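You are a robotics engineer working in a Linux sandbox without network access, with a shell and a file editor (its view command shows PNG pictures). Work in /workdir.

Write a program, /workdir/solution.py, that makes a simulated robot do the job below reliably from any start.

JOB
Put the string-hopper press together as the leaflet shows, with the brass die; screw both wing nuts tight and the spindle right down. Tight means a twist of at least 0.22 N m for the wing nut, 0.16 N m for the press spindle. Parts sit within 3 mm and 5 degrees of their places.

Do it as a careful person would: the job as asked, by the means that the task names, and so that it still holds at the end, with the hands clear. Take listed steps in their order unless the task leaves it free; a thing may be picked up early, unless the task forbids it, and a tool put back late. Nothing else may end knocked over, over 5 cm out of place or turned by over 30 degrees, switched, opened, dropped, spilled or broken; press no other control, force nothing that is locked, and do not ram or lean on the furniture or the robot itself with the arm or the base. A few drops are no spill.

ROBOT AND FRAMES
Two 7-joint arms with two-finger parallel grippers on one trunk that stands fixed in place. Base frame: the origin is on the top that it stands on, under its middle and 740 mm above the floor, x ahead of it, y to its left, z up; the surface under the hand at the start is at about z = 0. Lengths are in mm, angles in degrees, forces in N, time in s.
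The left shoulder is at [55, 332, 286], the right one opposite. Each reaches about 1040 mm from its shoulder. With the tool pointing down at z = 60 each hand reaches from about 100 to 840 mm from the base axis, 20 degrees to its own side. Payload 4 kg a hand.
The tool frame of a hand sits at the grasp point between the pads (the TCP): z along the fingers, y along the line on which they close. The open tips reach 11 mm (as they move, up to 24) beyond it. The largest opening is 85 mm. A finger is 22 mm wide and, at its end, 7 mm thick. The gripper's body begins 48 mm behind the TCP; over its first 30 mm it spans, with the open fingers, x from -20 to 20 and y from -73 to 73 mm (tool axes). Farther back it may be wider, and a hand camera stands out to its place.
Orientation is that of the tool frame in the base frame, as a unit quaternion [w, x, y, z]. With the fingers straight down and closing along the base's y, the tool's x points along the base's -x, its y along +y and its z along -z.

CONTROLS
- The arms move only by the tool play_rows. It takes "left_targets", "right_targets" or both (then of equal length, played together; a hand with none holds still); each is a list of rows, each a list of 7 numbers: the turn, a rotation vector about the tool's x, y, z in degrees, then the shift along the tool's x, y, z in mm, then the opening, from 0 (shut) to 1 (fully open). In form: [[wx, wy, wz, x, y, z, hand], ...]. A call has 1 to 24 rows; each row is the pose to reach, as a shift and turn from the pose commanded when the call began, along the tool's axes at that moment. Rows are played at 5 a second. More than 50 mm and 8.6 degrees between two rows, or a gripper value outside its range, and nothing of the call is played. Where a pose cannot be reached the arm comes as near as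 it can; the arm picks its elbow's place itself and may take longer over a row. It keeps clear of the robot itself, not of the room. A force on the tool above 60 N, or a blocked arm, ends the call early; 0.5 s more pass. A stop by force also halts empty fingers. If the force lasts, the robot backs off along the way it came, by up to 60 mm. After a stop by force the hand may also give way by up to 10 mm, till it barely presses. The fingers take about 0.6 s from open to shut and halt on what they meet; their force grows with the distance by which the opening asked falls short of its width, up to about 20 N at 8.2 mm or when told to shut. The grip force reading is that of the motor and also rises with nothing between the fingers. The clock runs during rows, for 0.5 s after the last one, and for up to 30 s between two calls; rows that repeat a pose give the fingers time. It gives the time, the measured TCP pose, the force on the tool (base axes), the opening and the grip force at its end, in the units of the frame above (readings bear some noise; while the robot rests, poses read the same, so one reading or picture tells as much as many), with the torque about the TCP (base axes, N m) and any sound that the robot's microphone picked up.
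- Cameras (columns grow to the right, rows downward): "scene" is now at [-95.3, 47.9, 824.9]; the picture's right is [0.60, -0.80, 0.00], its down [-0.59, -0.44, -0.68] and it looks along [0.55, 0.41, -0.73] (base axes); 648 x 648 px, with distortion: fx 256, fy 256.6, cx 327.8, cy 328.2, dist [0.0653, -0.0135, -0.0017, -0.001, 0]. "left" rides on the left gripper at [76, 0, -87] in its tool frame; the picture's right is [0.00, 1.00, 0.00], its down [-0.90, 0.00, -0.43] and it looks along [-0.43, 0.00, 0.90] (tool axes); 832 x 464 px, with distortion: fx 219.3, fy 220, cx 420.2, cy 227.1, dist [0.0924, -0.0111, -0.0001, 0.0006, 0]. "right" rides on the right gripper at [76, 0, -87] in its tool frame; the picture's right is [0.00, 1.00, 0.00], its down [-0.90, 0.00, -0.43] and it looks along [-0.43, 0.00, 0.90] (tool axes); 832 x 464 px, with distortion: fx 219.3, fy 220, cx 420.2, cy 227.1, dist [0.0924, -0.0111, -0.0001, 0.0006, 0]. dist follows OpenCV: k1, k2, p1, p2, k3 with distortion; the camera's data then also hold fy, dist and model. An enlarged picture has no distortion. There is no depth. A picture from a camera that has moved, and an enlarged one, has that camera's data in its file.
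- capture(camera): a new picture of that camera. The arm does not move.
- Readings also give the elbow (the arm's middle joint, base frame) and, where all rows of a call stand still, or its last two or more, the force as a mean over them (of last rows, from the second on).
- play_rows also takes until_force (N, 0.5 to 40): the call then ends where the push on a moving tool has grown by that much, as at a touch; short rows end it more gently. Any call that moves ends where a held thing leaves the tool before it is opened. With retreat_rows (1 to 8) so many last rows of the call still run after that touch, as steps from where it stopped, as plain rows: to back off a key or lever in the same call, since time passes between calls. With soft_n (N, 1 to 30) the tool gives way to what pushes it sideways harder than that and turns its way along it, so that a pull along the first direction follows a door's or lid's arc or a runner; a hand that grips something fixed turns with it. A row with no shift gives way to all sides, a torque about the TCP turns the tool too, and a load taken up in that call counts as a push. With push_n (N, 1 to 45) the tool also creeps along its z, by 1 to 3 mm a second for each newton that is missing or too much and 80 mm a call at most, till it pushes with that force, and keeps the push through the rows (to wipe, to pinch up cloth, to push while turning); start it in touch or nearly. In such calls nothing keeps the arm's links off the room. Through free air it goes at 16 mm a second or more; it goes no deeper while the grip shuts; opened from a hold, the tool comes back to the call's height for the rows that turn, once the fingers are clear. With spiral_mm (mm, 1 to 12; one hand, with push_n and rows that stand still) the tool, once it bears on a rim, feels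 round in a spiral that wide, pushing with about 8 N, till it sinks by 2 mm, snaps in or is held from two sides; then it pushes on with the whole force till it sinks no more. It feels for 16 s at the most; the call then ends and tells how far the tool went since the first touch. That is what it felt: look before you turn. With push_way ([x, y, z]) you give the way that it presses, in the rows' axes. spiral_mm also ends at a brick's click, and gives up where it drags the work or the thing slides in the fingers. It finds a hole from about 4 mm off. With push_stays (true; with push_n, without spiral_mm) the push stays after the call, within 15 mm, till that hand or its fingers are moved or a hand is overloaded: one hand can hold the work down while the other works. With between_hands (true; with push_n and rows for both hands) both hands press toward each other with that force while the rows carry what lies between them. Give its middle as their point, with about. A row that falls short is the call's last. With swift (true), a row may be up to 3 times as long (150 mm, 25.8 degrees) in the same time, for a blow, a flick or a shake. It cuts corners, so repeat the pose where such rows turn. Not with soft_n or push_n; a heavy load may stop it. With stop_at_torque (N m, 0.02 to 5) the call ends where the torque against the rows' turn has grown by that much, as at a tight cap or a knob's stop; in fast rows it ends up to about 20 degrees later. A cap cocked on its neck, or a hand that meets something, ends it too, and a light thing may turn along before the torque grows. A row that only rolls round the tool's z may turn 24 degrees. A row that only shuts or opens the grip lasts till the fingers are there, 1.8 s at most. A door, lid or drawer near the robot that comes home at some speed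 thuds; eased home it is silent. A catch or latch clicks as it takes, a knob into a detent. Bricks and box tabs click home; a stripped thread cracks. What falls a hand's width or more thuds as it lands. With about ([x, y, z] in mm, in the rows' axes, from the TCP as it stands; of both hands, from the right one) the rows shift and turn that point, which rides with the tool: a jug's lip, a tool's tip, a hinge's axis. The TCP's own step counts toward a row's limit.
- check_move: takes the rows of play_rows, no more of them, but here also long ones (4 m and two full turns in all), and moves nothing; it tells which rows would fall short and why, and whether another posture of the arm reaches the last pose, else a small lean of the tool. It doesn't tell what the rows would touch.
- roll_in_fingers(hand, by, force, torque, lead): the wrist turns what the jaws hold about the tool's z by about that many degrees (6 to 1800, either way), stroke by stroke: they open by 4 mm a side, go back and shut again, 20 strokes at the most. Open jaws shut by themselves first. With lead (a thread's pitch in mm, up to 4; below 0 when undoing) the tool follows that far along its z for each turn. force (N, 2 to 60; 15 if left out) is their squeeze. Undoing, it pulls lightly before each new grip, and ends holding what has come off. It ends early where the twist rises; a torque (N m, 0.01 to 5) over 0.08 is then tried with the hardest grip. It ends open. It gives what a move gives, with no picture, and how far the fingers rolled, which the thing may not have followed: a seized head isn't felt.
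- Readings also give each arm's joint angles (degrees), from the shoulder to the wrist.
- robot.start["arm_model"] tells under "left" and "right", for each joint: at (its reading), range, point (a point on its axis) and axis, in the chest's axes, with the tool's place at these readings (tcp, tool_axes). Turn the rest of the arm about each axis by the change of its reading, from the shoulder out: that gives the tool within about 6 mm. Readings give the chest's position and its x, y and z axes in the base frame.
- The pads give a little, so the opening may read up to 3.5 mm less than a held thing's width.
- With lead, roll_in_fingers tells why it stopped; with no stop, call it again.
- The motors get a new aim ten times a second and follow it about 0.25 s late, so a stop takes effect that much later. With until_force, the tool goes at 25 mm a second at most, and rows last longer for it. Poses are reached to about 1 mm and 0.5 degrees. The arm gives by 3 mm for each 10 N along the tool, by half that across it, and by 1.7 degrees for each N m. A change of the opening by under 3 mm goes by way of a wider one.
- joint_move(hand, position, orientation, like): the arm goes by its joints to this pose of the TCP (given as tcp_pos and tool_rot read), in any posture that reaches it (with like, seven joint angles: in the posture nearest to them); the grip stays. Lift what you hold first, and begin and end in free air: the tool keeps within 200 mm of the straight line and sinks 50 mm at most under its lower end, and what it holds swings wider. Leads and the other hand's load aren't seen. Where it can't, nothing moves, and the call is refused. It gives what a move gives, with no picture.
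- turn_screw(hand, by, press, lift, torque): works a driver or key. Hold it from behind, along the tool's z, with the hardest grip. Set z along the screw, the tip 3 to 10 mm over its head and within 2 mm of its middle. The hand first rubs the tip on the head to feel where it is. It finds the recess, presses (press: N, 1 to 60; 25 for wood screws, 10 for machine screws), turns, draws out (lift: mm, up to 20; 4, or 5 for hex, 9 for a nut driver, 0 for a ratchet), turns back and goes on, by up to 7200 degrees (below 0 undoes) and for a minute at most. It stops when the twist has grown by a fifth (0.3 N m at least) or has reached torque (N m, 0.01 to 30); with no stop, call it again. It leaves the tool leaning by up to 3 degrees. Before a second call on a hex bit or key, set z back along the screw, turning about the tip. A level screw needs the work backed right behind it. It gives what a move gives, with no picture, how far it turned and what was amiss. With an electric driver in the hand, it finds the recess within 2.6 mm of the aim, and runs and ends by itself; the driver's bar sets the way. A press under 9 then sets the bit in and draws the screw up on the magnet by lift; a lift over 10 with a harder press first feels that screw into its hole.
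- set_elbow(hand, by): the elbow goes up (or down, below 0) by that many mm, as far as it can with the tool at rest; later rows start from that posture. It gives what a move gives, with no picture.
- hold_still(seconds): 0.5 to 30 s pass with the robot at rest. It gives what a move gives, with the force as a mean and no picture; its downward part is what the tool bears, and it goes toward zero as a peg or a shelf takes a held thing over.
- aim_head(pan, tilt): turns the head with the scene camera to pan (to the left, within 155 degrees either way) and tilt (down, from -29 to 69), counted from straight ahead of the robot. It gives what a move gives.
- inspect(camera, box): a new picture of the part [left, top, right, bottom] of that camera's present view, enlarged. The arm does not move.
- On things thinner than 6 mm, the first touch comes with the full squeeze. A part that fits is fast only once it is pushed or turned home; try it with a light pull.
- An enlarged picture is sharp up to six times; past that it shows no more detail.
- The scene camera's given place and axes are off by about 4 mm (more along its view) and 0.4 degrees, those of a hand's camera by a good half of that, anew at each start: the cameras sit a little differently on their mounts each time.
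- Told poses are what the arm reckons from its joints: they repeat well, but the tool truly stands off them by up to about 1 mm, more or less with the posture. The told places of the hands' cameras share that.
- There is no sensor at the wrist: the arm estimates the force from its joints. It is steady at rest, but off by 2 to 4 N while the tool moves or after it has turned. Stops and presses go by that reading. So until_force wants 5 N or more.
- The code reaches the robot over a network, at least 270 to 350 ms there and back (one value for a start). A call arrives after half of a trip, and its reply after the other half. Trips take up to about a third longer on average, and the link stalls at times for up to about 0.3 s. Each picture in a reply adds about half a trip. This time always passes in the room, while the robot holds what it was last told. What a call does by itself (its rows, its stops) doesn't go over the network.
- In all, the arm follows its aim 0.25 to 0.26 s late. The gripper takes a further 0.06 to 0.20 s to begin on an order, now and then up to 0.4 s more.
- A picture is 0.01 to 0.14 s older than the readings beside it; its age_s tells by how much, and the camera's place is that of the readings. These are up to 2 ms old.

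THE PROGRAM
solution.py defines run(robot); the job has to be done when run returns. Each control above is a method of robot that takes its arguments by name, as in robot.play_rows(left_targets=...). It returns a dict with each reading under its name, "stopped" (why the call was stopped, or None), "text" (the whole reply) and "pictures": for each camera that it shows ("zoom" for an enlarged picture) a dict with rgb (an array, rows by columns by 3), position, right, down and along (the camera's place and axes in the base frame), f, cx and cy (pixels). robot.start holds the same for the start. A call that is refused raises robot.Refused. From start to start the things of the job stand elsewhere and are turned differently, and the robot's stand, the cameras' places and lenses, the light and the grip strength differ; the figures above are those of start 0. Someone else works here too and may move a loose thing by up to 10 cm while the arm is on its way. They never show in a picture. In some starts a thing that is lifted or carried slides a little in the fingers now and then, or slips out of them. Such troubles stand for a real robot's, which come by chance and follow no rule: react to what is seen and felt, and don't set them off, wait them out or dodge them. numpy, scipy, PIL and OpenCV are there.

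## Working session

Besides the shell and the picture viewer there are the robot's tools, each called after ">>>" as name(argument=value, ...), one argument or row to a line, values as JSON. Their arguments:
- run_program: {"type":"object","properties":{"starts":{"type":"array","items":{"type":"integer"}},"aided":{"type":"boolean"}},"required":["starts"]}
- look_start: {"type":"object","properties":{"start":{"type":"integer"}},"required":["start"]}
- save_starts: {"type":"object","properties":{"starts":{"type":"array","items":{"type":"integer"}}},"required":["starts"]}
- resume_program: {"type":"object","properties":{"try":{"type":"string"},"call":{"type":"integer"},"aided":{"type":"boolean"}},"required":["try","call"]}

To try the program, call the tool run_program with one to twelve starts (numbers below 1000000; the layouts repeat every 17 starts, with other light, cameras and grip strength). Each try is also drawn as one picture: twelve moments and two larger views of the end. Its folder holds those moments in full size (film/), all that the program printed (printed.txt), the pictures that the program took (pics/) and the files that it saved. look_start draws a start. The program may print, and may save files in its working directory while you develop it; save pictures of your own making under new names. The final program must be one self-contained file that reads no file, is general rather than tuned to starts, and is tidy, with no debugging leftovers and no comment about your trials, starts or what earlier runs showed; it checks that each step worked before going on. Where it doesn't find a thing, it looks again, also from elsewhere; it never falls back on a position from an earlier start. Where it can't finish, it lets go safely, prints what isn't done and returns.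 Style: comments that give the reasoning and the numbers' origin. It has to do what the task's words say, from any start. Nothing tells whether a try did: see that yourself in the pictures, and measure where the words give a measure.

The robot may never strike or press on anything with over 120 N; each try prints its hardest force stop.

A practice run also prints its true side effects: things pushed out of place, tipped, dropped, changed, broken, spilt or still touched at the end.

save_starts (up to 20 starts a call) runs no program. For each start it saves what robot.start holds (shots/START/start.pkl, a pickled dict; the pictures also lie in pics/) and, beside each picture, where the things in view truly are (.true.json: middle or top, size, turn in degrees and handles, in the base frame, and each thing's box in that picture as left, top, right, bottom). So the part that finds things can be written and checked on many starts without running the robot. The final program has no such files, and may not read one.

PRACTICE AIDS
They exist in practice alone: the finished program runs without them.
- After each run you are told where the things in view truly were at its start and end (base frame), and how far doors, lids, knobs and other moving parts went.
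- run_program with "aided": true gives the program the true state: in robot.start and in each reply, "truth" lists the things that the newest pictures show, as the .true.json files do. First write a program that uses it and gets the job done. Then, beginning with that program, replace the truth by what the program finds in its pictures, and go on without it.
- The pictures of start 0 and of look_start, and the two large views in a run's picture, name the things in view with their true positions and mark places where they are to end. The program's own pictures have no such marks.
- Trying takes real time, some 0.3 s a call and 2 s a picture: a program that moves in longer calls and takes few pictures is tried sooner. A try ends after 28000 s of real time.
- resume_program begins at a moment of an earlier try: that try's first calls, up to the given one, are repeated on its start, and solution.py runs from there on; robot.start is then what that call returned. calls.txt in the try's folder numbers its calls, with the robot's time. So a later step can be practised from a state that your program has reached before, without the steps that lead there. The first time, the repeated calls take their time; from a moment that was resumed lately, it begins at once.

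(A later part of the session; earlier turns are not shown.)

View /workdir/pics/ov0.png

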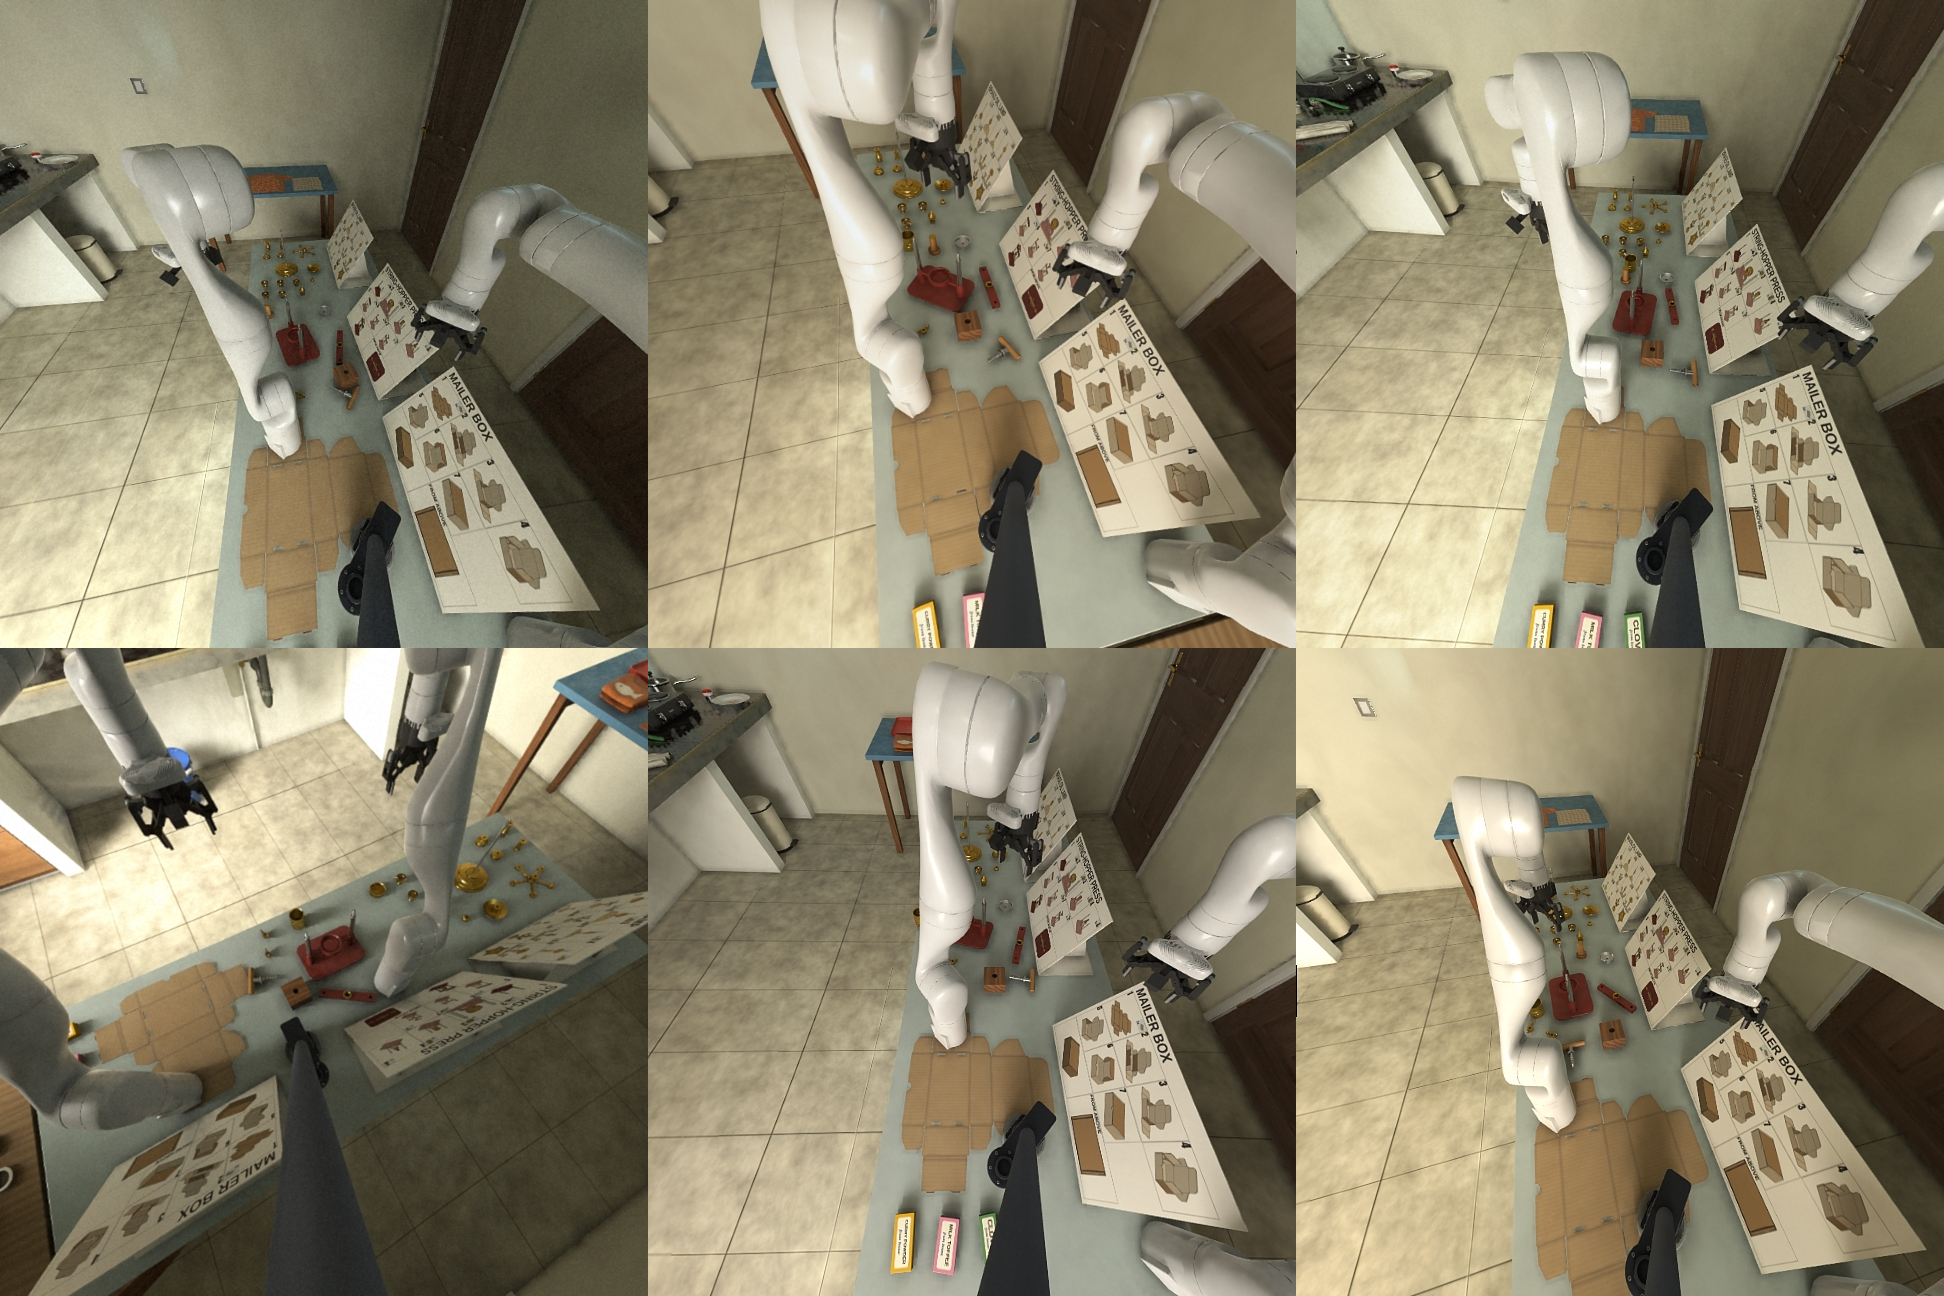

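View /workdir/pics/ov1.png

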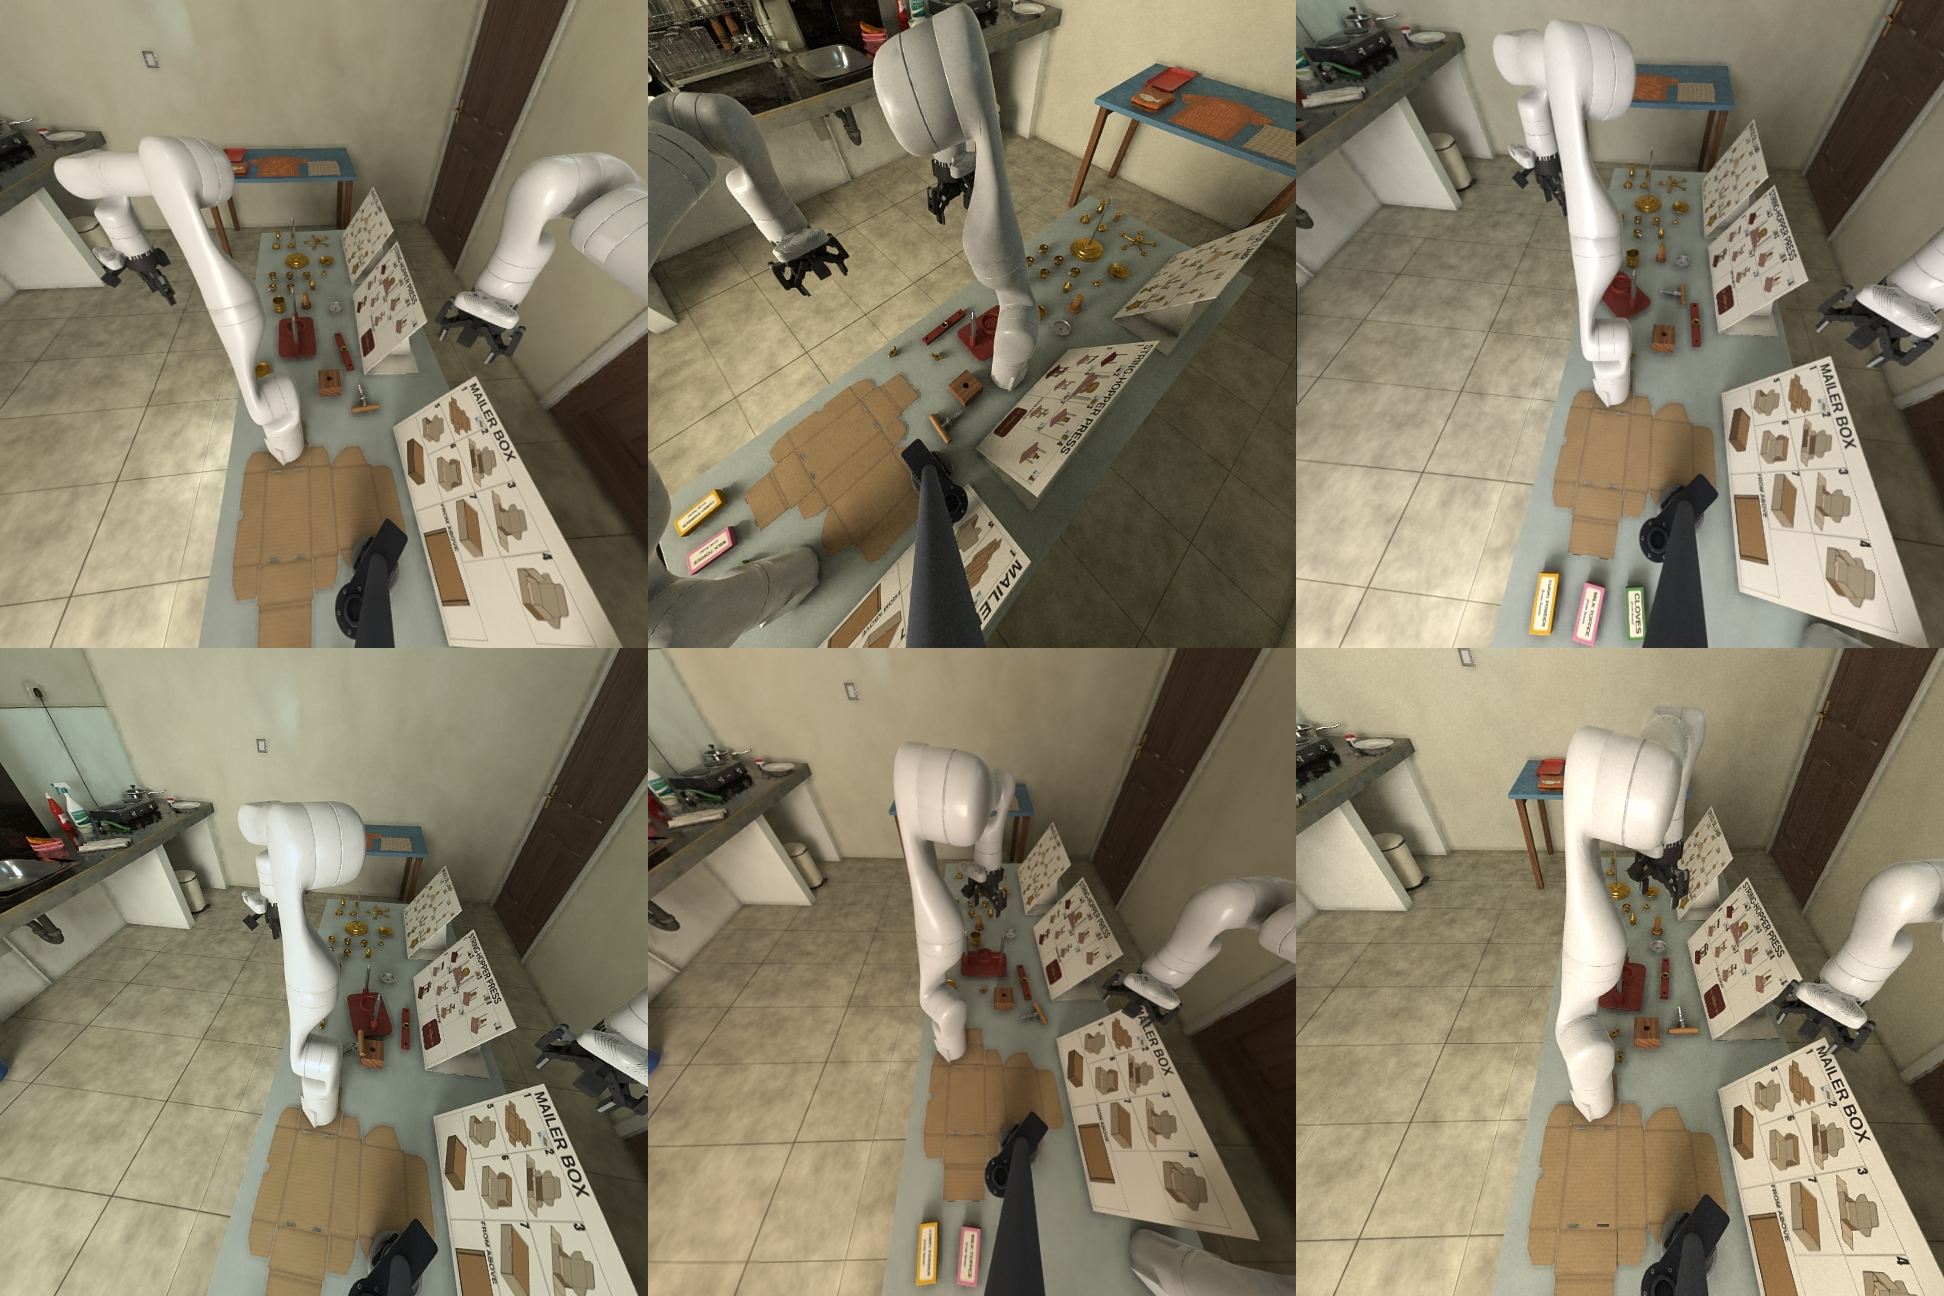

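```bash
cd /workdir && cat > solution.py <<'E'
import numpy as np
from PIL import Image
def run(robot):
    print([m for m in dir(robot) if not m.startswith('_')])
    r=robot.inspect(camera='scene',box=[345,160,470,340])
    print(r['text']); print({k:(v if k!='rgb' else v.shape) for k,v in r['pictures']['zoom'].items()})
    r=robot.inspect(camera='scene',box=[250,220,360,330])
    r=robot.inspect(camera='scene',box=[270,270,380,380])
    r=robot.inspect(camera='left',box=[100,50,420,370])
    print(r['text']); print({k:(v if k!='rgb' else v.shape) for k,v in r['pictures']['zoom'].items()})
    r=robot.inspect(camera='left',box=[340,80,500,240])
    print(r['text']); print({k:(v if k!='rgb' else v.shape) for k,v in r['pictures']['zoom'].items()})
    print(r.get('truth'))
E
```

```text
(no output)
```

>>> run_program(
  starts=[2],
  aided=true,
)

```text
start 2: the program ran to its end; ended at 2 s after 5 calls; force stops 0; side effects: none; picture: runs/002_start2/film.png
truly, at the start (base frame, mm): press stand middle [407.0, 489.0, 97.0], turned -83.0 degrees; brass die middle [438.0, 776.0, 8.0], turned 157.0 degrees; press barrel middle [509.0, 703.0, 28.0], turned 13.0 degrees; wooden piston middle [538.0, 612.0, 36.0], turned -102.0 degrees; press bridge middle [498.0, 356.0, 11.0], turned 47.0 degrees; wing nut middle [192.0, 515.0, 12.0], turned 9.0 degrees; wing nut middle [241.0, 436.0, 12.0], turned 157.0 degrees; press spindle middle [295.0, 198.0, 13.0], turned 69.0 degrees; leaflet middle [252.0, -124.0, 133.0], turned -135.0 degrees; leaflet middle [615.0, 216.0, 133.0], turned -136.0 degrees; brown mailer left lid wing middle [184.0, 137.0, 2.0], turned to 0.0 degrees (shut 90.0, open 0.0); brown mailer tuck flap middle [166.0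, 4.0, 2.0], turned to -0.0 degrees (shut 90.0, open 0.0); spindle holder middle [318.0, 325.0, 26.0], turned -135.0 degrees; brown mailer lid middle [108.0, 62.0, 2.0], turned to -0.0 degrees (shut 90.0, open 0.0); brown mailer left back ear middle [129.0, 206.0, 2.0], turned to 0.0 degrees (shut 90.0, open 0.0); star die middle [626.0, 548.0, 8.0], turned 45.0 degrees
truly, at the end (base frame, mm): press stand middle [407.0, 489.0, 97.0], turned -83.0 degrees; brass die middle [438.0, 776.0, 8.0], turned 157.0 degrees; press barrel middle [509.0, 703.0, 28.0], turned 13.0 degrees; wooden piston middle [538.0, 612.0, 36.0], turned -102.0 degrees; press bridge middle [498.0, 356.0, 11.0], turned 47.0 degrees; wing nut middle [192.0, 515.0, 12.0], turned 9.0 degrees; wing nut middle [241.0, 436.0, 12.0], turned 157.0 degrees; press spindle middle [295.0, 198.0, 13.0], turned 69.0 degrees; leaflet middle [252.0, -124.0, 133.0], turned -135.0 degrees; leaflet middle [615.0, 216.0, 133.0], turned -136.0 degrees; brown mailer left lid wing middle [184.0, 137.0, 2.0], turned to 0.0 degrees (shut 90.0, open 0.0); brown mailer tuck flap middle [166.0, 4.0, 2.0], turned to -0.0 degrees (shut 90.0, open 0.0); spindle holder middle [318.0, 325.0, 26.0], turned -135.0 degrees; brown mailer lid middle [108.0, 62.0, 2.0], turned to -0.0 degrees (shut 90.0, open 0.0); brown mailer left back ear middle [129.0, 206.0, 2.0], turned to 0.0 degrees (shut 90.0, open 0.0); star die middle [626.0, 548.0, 8.0], turned 45.0 degrees
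truly, parts that move: brown mailer left lid wing turns from 90 (shut) to 0 (open) degrees: 0 at the start, 0 to 0 on the way, 0 at the end; brown mailer tuck flap turns from 90 (shut) to 0 (open) degrees: -0 at the start, -0 to -0 on the way, -0 at the end; brown mailer lid turns from 90 (shut) to 0 (open) degrees: -0 at the start, -0 to -0 on the way, -0 at the end; brown mailer left back ear turns from 90 (shut) to 0 (open) degrees: 0 at the start, 0 to 0 on the way, 0 at the end
5, 'rgb': (461, 832, 3)}
[{'name': 'press stand', 'centre': [407.0, 489.0, 97.0], 'size': [200.0, 140.0, 194.0], 'yaw': -83.0, 'tilt': 0, 'foot_top_z': [0.0, 194.0]}, {'name': 'brass die', 'centre': [438.0, 776.0, 8.0], 'size': [58.0, 58.0, 16.0], 'yaw': 157.0, 'tilt': 0, 'foot_top_z': [0.0, 16.0]}, {'name': 'press barrel', 'centre': [509.0, 703.0, 28.0], 'size': [51.0, 51.0, 56.0], 'yaw': 13.0, 'tilt': 0, 'foot_top_z': [0.0, 56.0]}, {'name': 'wooden piston', 'centre': [538.0, 612.0, 36.0], 'size': [44.0, 44.0, 72.0], 'yaw': -102.0, 'tilt': 0, 'foot_top_z': [0.0, 72.0]}, {'name': 'press bridge', 'centre': [498.0, 356.0, 11.0], 'size': [172.0, 26.0, 22.0], 'yaw': 47.0, 'tilt': 0, 'foot_top_z': [0.0, 22.0]}, {'name': 'wing nut', 'centre': [192.0, 515.0, 12.0], 'size': [42.0, 19.0, 25.0], 'yaw': 9.0, 'tilt': 0, 'foot_top_z': [0.0, 25.0]}, {'name': 'wing nut', 'centre': [241.0, 436.0, 12.0], 'size': [42.0, 19.0, 25.0], 'yaw': 157.0, 'tilt': 0, 'foot_top_z': [0.0, 25.0]}, {'name': 'press spindle', 'centre': [295.0, 198.0, 13.0], 'size': [90.0, 24.0, 90.0], 'yaw': 69.0, 'tilt': 96, 'foot_top_z': [-4.0, 30.0]}, {'name': 'leaflet', 'centre': [252.0, -124.0, 133.0], 'size': [420.0, 193.0, 265.0], 'yaw': -135.0, 'tilt': 0, 'foot_top_z': [0.0, 265.0]}, {'name': 'leaflet', 'centre': [615.0, 216.0, 133.0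], 'size': [420.0, 193.0, 265.0], 'yaw': -136.0, 'tilt': 0, 'foot_top_z': [0.0, 265.0]}, {'name': 'brown mailer left lid wing', 'centre': [184.0, 137.0, 2.0], 'handles': [[207.0, 144.0, 2.0]], 'moves': 'turns', 'axis': [0.71, -0.71, 0.0], 'pivot': [166.0, 123.0, 2.0], 'now': 0.0, 'shut_open': [90.0, 0.0]}, {'name': 'brown mailer tuck flap', 'centre': [166.0, 4.0, 2.0], 'handles': [[179.0, -9.0, 2.0]], 'moves': 'turns', 'axis': [-0.71, -0.71, 0.0], 'pivot': [146.0, 23.0, 2.0], 'now': -0.0, 'shut_open': [90.0, 0.0]}, {'name': 'spindle holder', 'centre': [318.0, 325.0, 26.0], 'size': [70.0, 70.0, 52.0], 'yaw': -135.0, 'tilt': 0, 'foot_top_z': [0.0, 52.0]}, {'name': 'brown mailer lid', 'centre': [108.0, 62.0, 2.0], 'moves': 'turns', 'axis': [-0.71, -0.71, 0.0], 'pivot': [69.0, 101.0, 2.0], 'now': -0.0, 'shut_open': [90.0, 0.0]}, {'name': 'brown mailer left back ear', 'centre': [129.0, 206.0, 2.0], 'handles': [[141.0, 223.0, 2.0]], 'moves': 'turns', 'axis': [0.71, -0.71, 0.0], 'pivot': [113.0, 187.0, 2.0], 'now': 0.0, 'shut_open': [90.0, 0.0]}, {'name': 'star die', 'centre': [626.0, 548.0, 8.0], 'size': [58.0, 58.0, 16.0], 'yaw': 45.0, 'tilt': 0, 'foot_top_z': [0.0, 16.0]}]
```

```bash
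cd /workdir && ls -R runs/002_start2; cat runs/002_start2/calls.txt; cut -c1-900 runs/002_start2/printed.txt | head -40
```

```text
runs/002_start2:
calls.txt
film
film.png
pics
printed.txt
solution.py

runs/002_start2/film:
00_0s.png
01_0s.png
02_0s.png
03_0s.png
04_0s.png
05_0s.png
06_2s.png
07_2s.png
08_2s.png
09_2s.png
10_2s.png
11_2s.png

runs/002_start2/pics:
000_left.json
000_left.png
000_right.json
000_right.png
000_scene.json
000_scene.png
001_zoom.json
001_zoom.png
002_zoom.json
002_zoom.png
003_zoom.json
003_zoom.png
004_zoom.json
004_zoom.png
005_zoom.json
005_zoom.png
1 0.2 s inspect
2 0.7 s inspect
3 1.1 s inspect
4 1.6 s inspect
5 2.1 s inspect
['Refused', 'start']
3.67 times; it has an f, cx and cy of its own
{'position': array([-100.9,   37.7,  811.2]), 'right': array([ 0.5384, -0.8427,  0.    ]), 'down': array([-0.7113, -0.4545, -0.5361]), 'along': array([ 0.4518,  0.2887, -0.8441]), 'f': 1141.6, 'cx': 34.5, 'cy': 604.5, 'age_s': 0.077, 'rgb': (648, 648, 3)}
1.51 times; it has an f, cx and cy of its own
{'position': array([352.2, 459.8, 456.1]), 'right': array([-0.0034,  1.    , -0.001 ]), 'down': array([0.9024, 0.0034, 0.4309]), 'along': array([ 4.309e-01,  7.000e-04, -9.024e-01]), 'f': 330.6, 'cx': 597.4, 'cy': 253.2, 'age_s': 0.076, 'rgb': (461, 832, 3)}
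2.99 times; it has an f, cx and cy of its own
{'position': array([352.2, 459.8, 456.1]), 'right': array([-3.4e-03,  1.0e+00, -9.0e-04]), 'down': array([0.9024, 0.0034, 0.4309]), 'along': array([ 4.309e-01,  7.000e-04, -9.024e-01]), 'f': 654.8, 'cx': 416.6, 'cy': 422.2, 'age_s': 0.065, 'rgb': (461, 832, 3)}
[{'name': 'press stand', 'centre': [407.0, 489.0, 97.0], 'size': [200.0, 140.0, 194.0], 'yaw': -83.0, 'tilt': 0, 'foot_top_z': [0.0, 194.0]}, {'name': 'brass die', 'centre': [438.0, 776.0, 8.0], 'size': [58.0, 58.0, 16.0], 'yaw': 157.0, 'tilt': 0, 'foot_top_z': [0.0, 16.0]}, {'name': 'press barrel', 'centre': [509.0, 703.0, 28.0], 'size': [51.0, 51.0, 56.0], 'yaw': 13.0, 'tilt': 0, 'foot_top_z': [0.0, 56.0]}, {'name': 'wooden piston', 'centre': [538.0, 612.0, 36.0], 'size': [44.0, 44.0, 72.0], 'yaw': -102.0, 'tilt': 0, 'foot_top_z': [0.0, 72.0]}, {'name': 'press bridge', 'centre': [498.0, 356.0, 11.0], 'size': [172.0, 26.0, 22.0], 'yaw': 47.0, 'tilt': 0, 'foot_top_z': [0.0, 22.0]}, {'name': 'wing nut', 'centre': [192.0, 515.0, 12.0], 'size': [42.0, 19.0, 25.0], 'yaw': 9.0, 'tilt': 0, 'foot_top_z': [0.0, 25.0]}, {'name': 'wing nut', 'centre': [241.0, 436.0, 12.0], 'size': [42.0, 19.0, 25.
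```

View /workdir/runs/002_start2/pics/001_zoom.png

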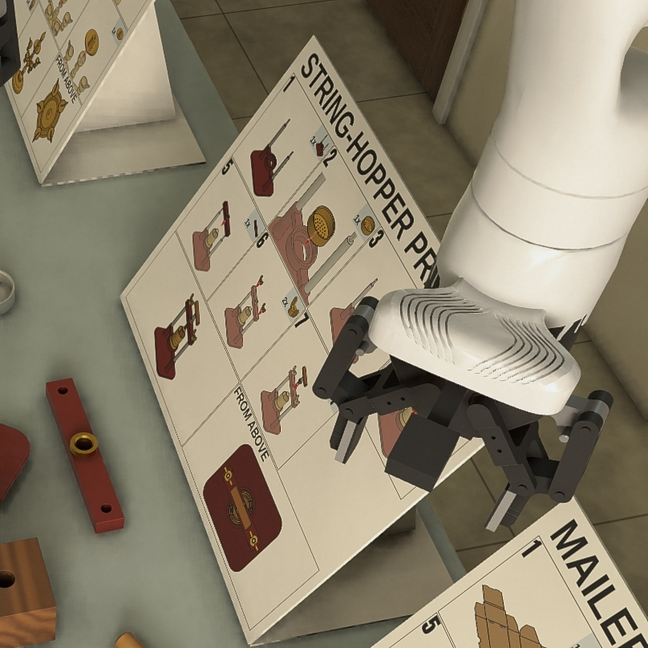

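View /workdir/runs/002_start2/pics/002_zoom.png

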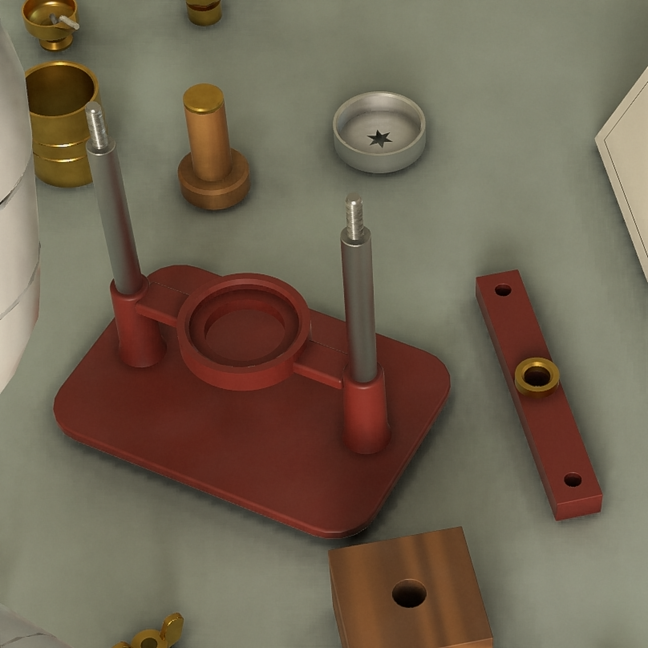

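View /workdir/runs/002_start2/pics/004_zoom.png

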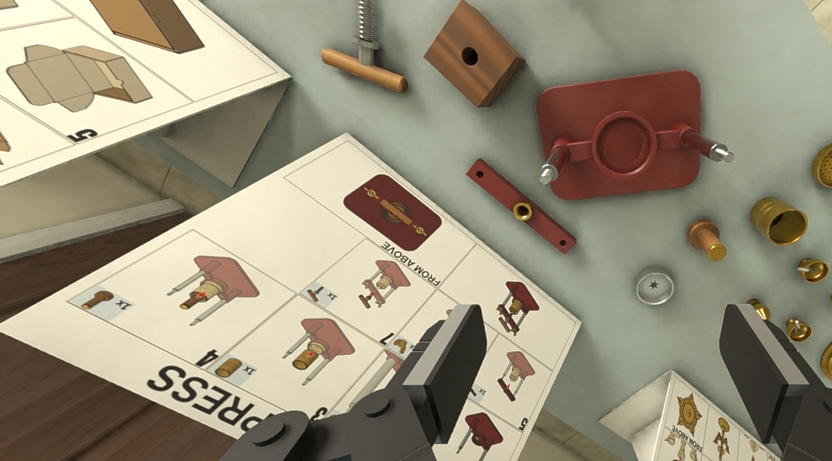

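View /workdir/runs/002_start2/pics/005_zoom.png

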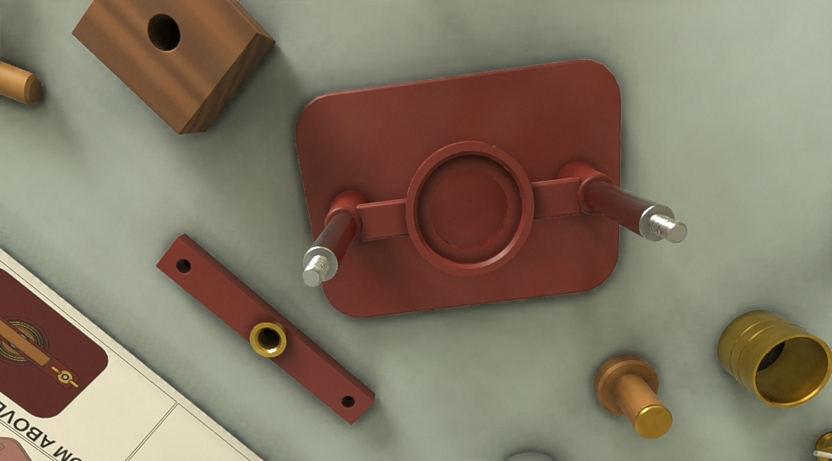

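View /workdir/runs/002_start2/film.png

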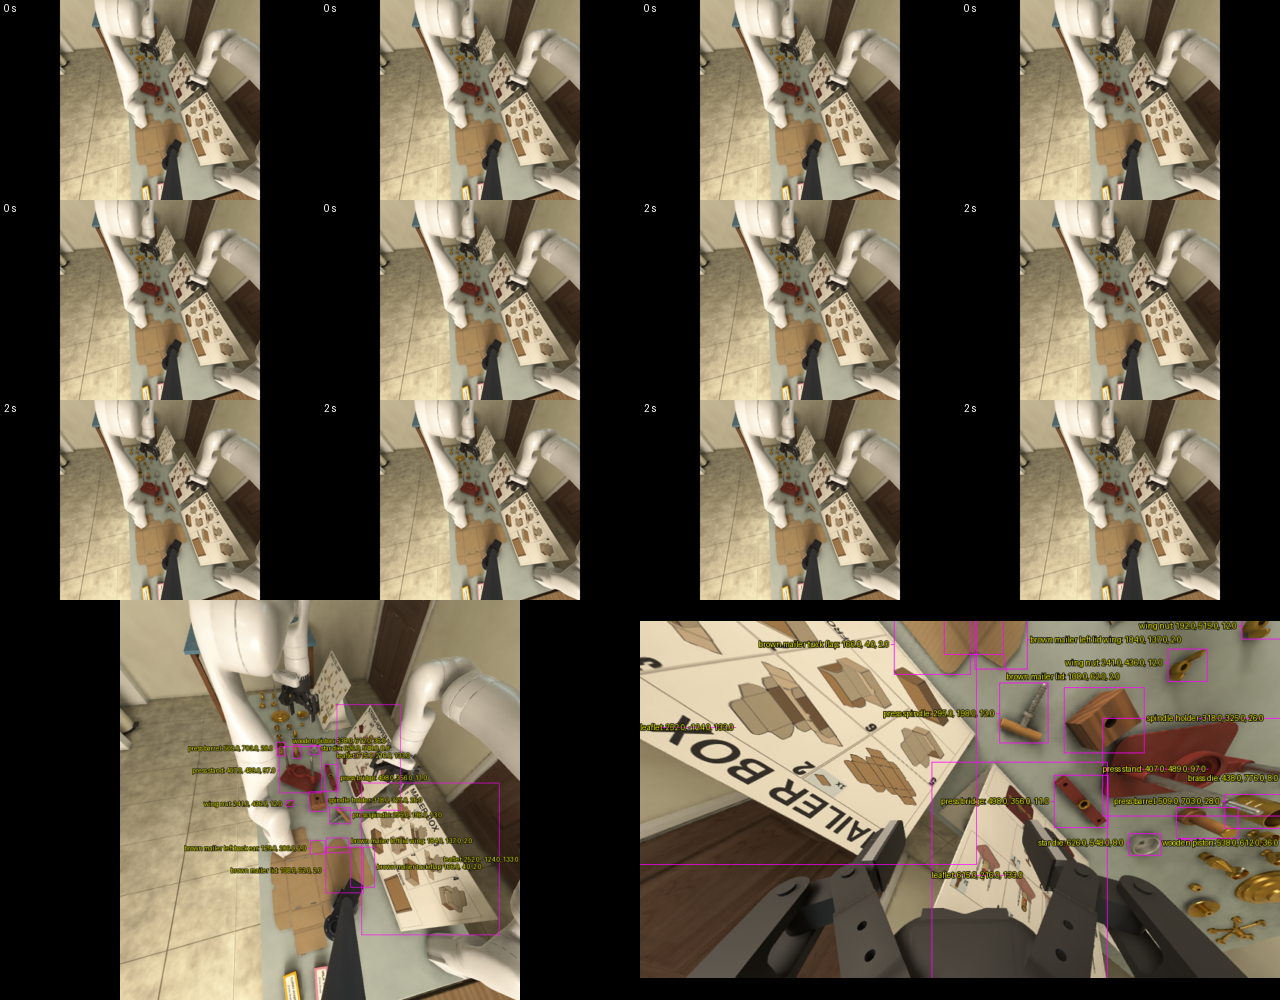

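>>> save_starts(
  starts=[17,19,21,26,28,45,38],
)

```text
shots/17: start.pkl, pics/000_scene.true.json, pics/000_right.true.json, pics/000_left.true.json
shots/19: start.pkl, pics/000_scene.true.json, pics/000_right.true.json, pics/000_left.true.json
shots/21: start.pkl, pics/000_scene.true.json, pics/000_right.true.json, pics/000_left.true.json
shots/26: start.pkl, pics/000_scene.true.json, pics/000_right.true.json, pics/000_left.true.json
shots/28: start.pkl, pics/000_scene.true.json, pics/000_right.true.json, pics/000_left.true.json
shots/45: start.pkl, pics/000_scene.true.json, pics/000_right.true.json, pics/000_left.true.json
shots/38: start.pkl, pics/000_scene.true.json, pics/000_right.true.json, pics/000_left.true.json
```

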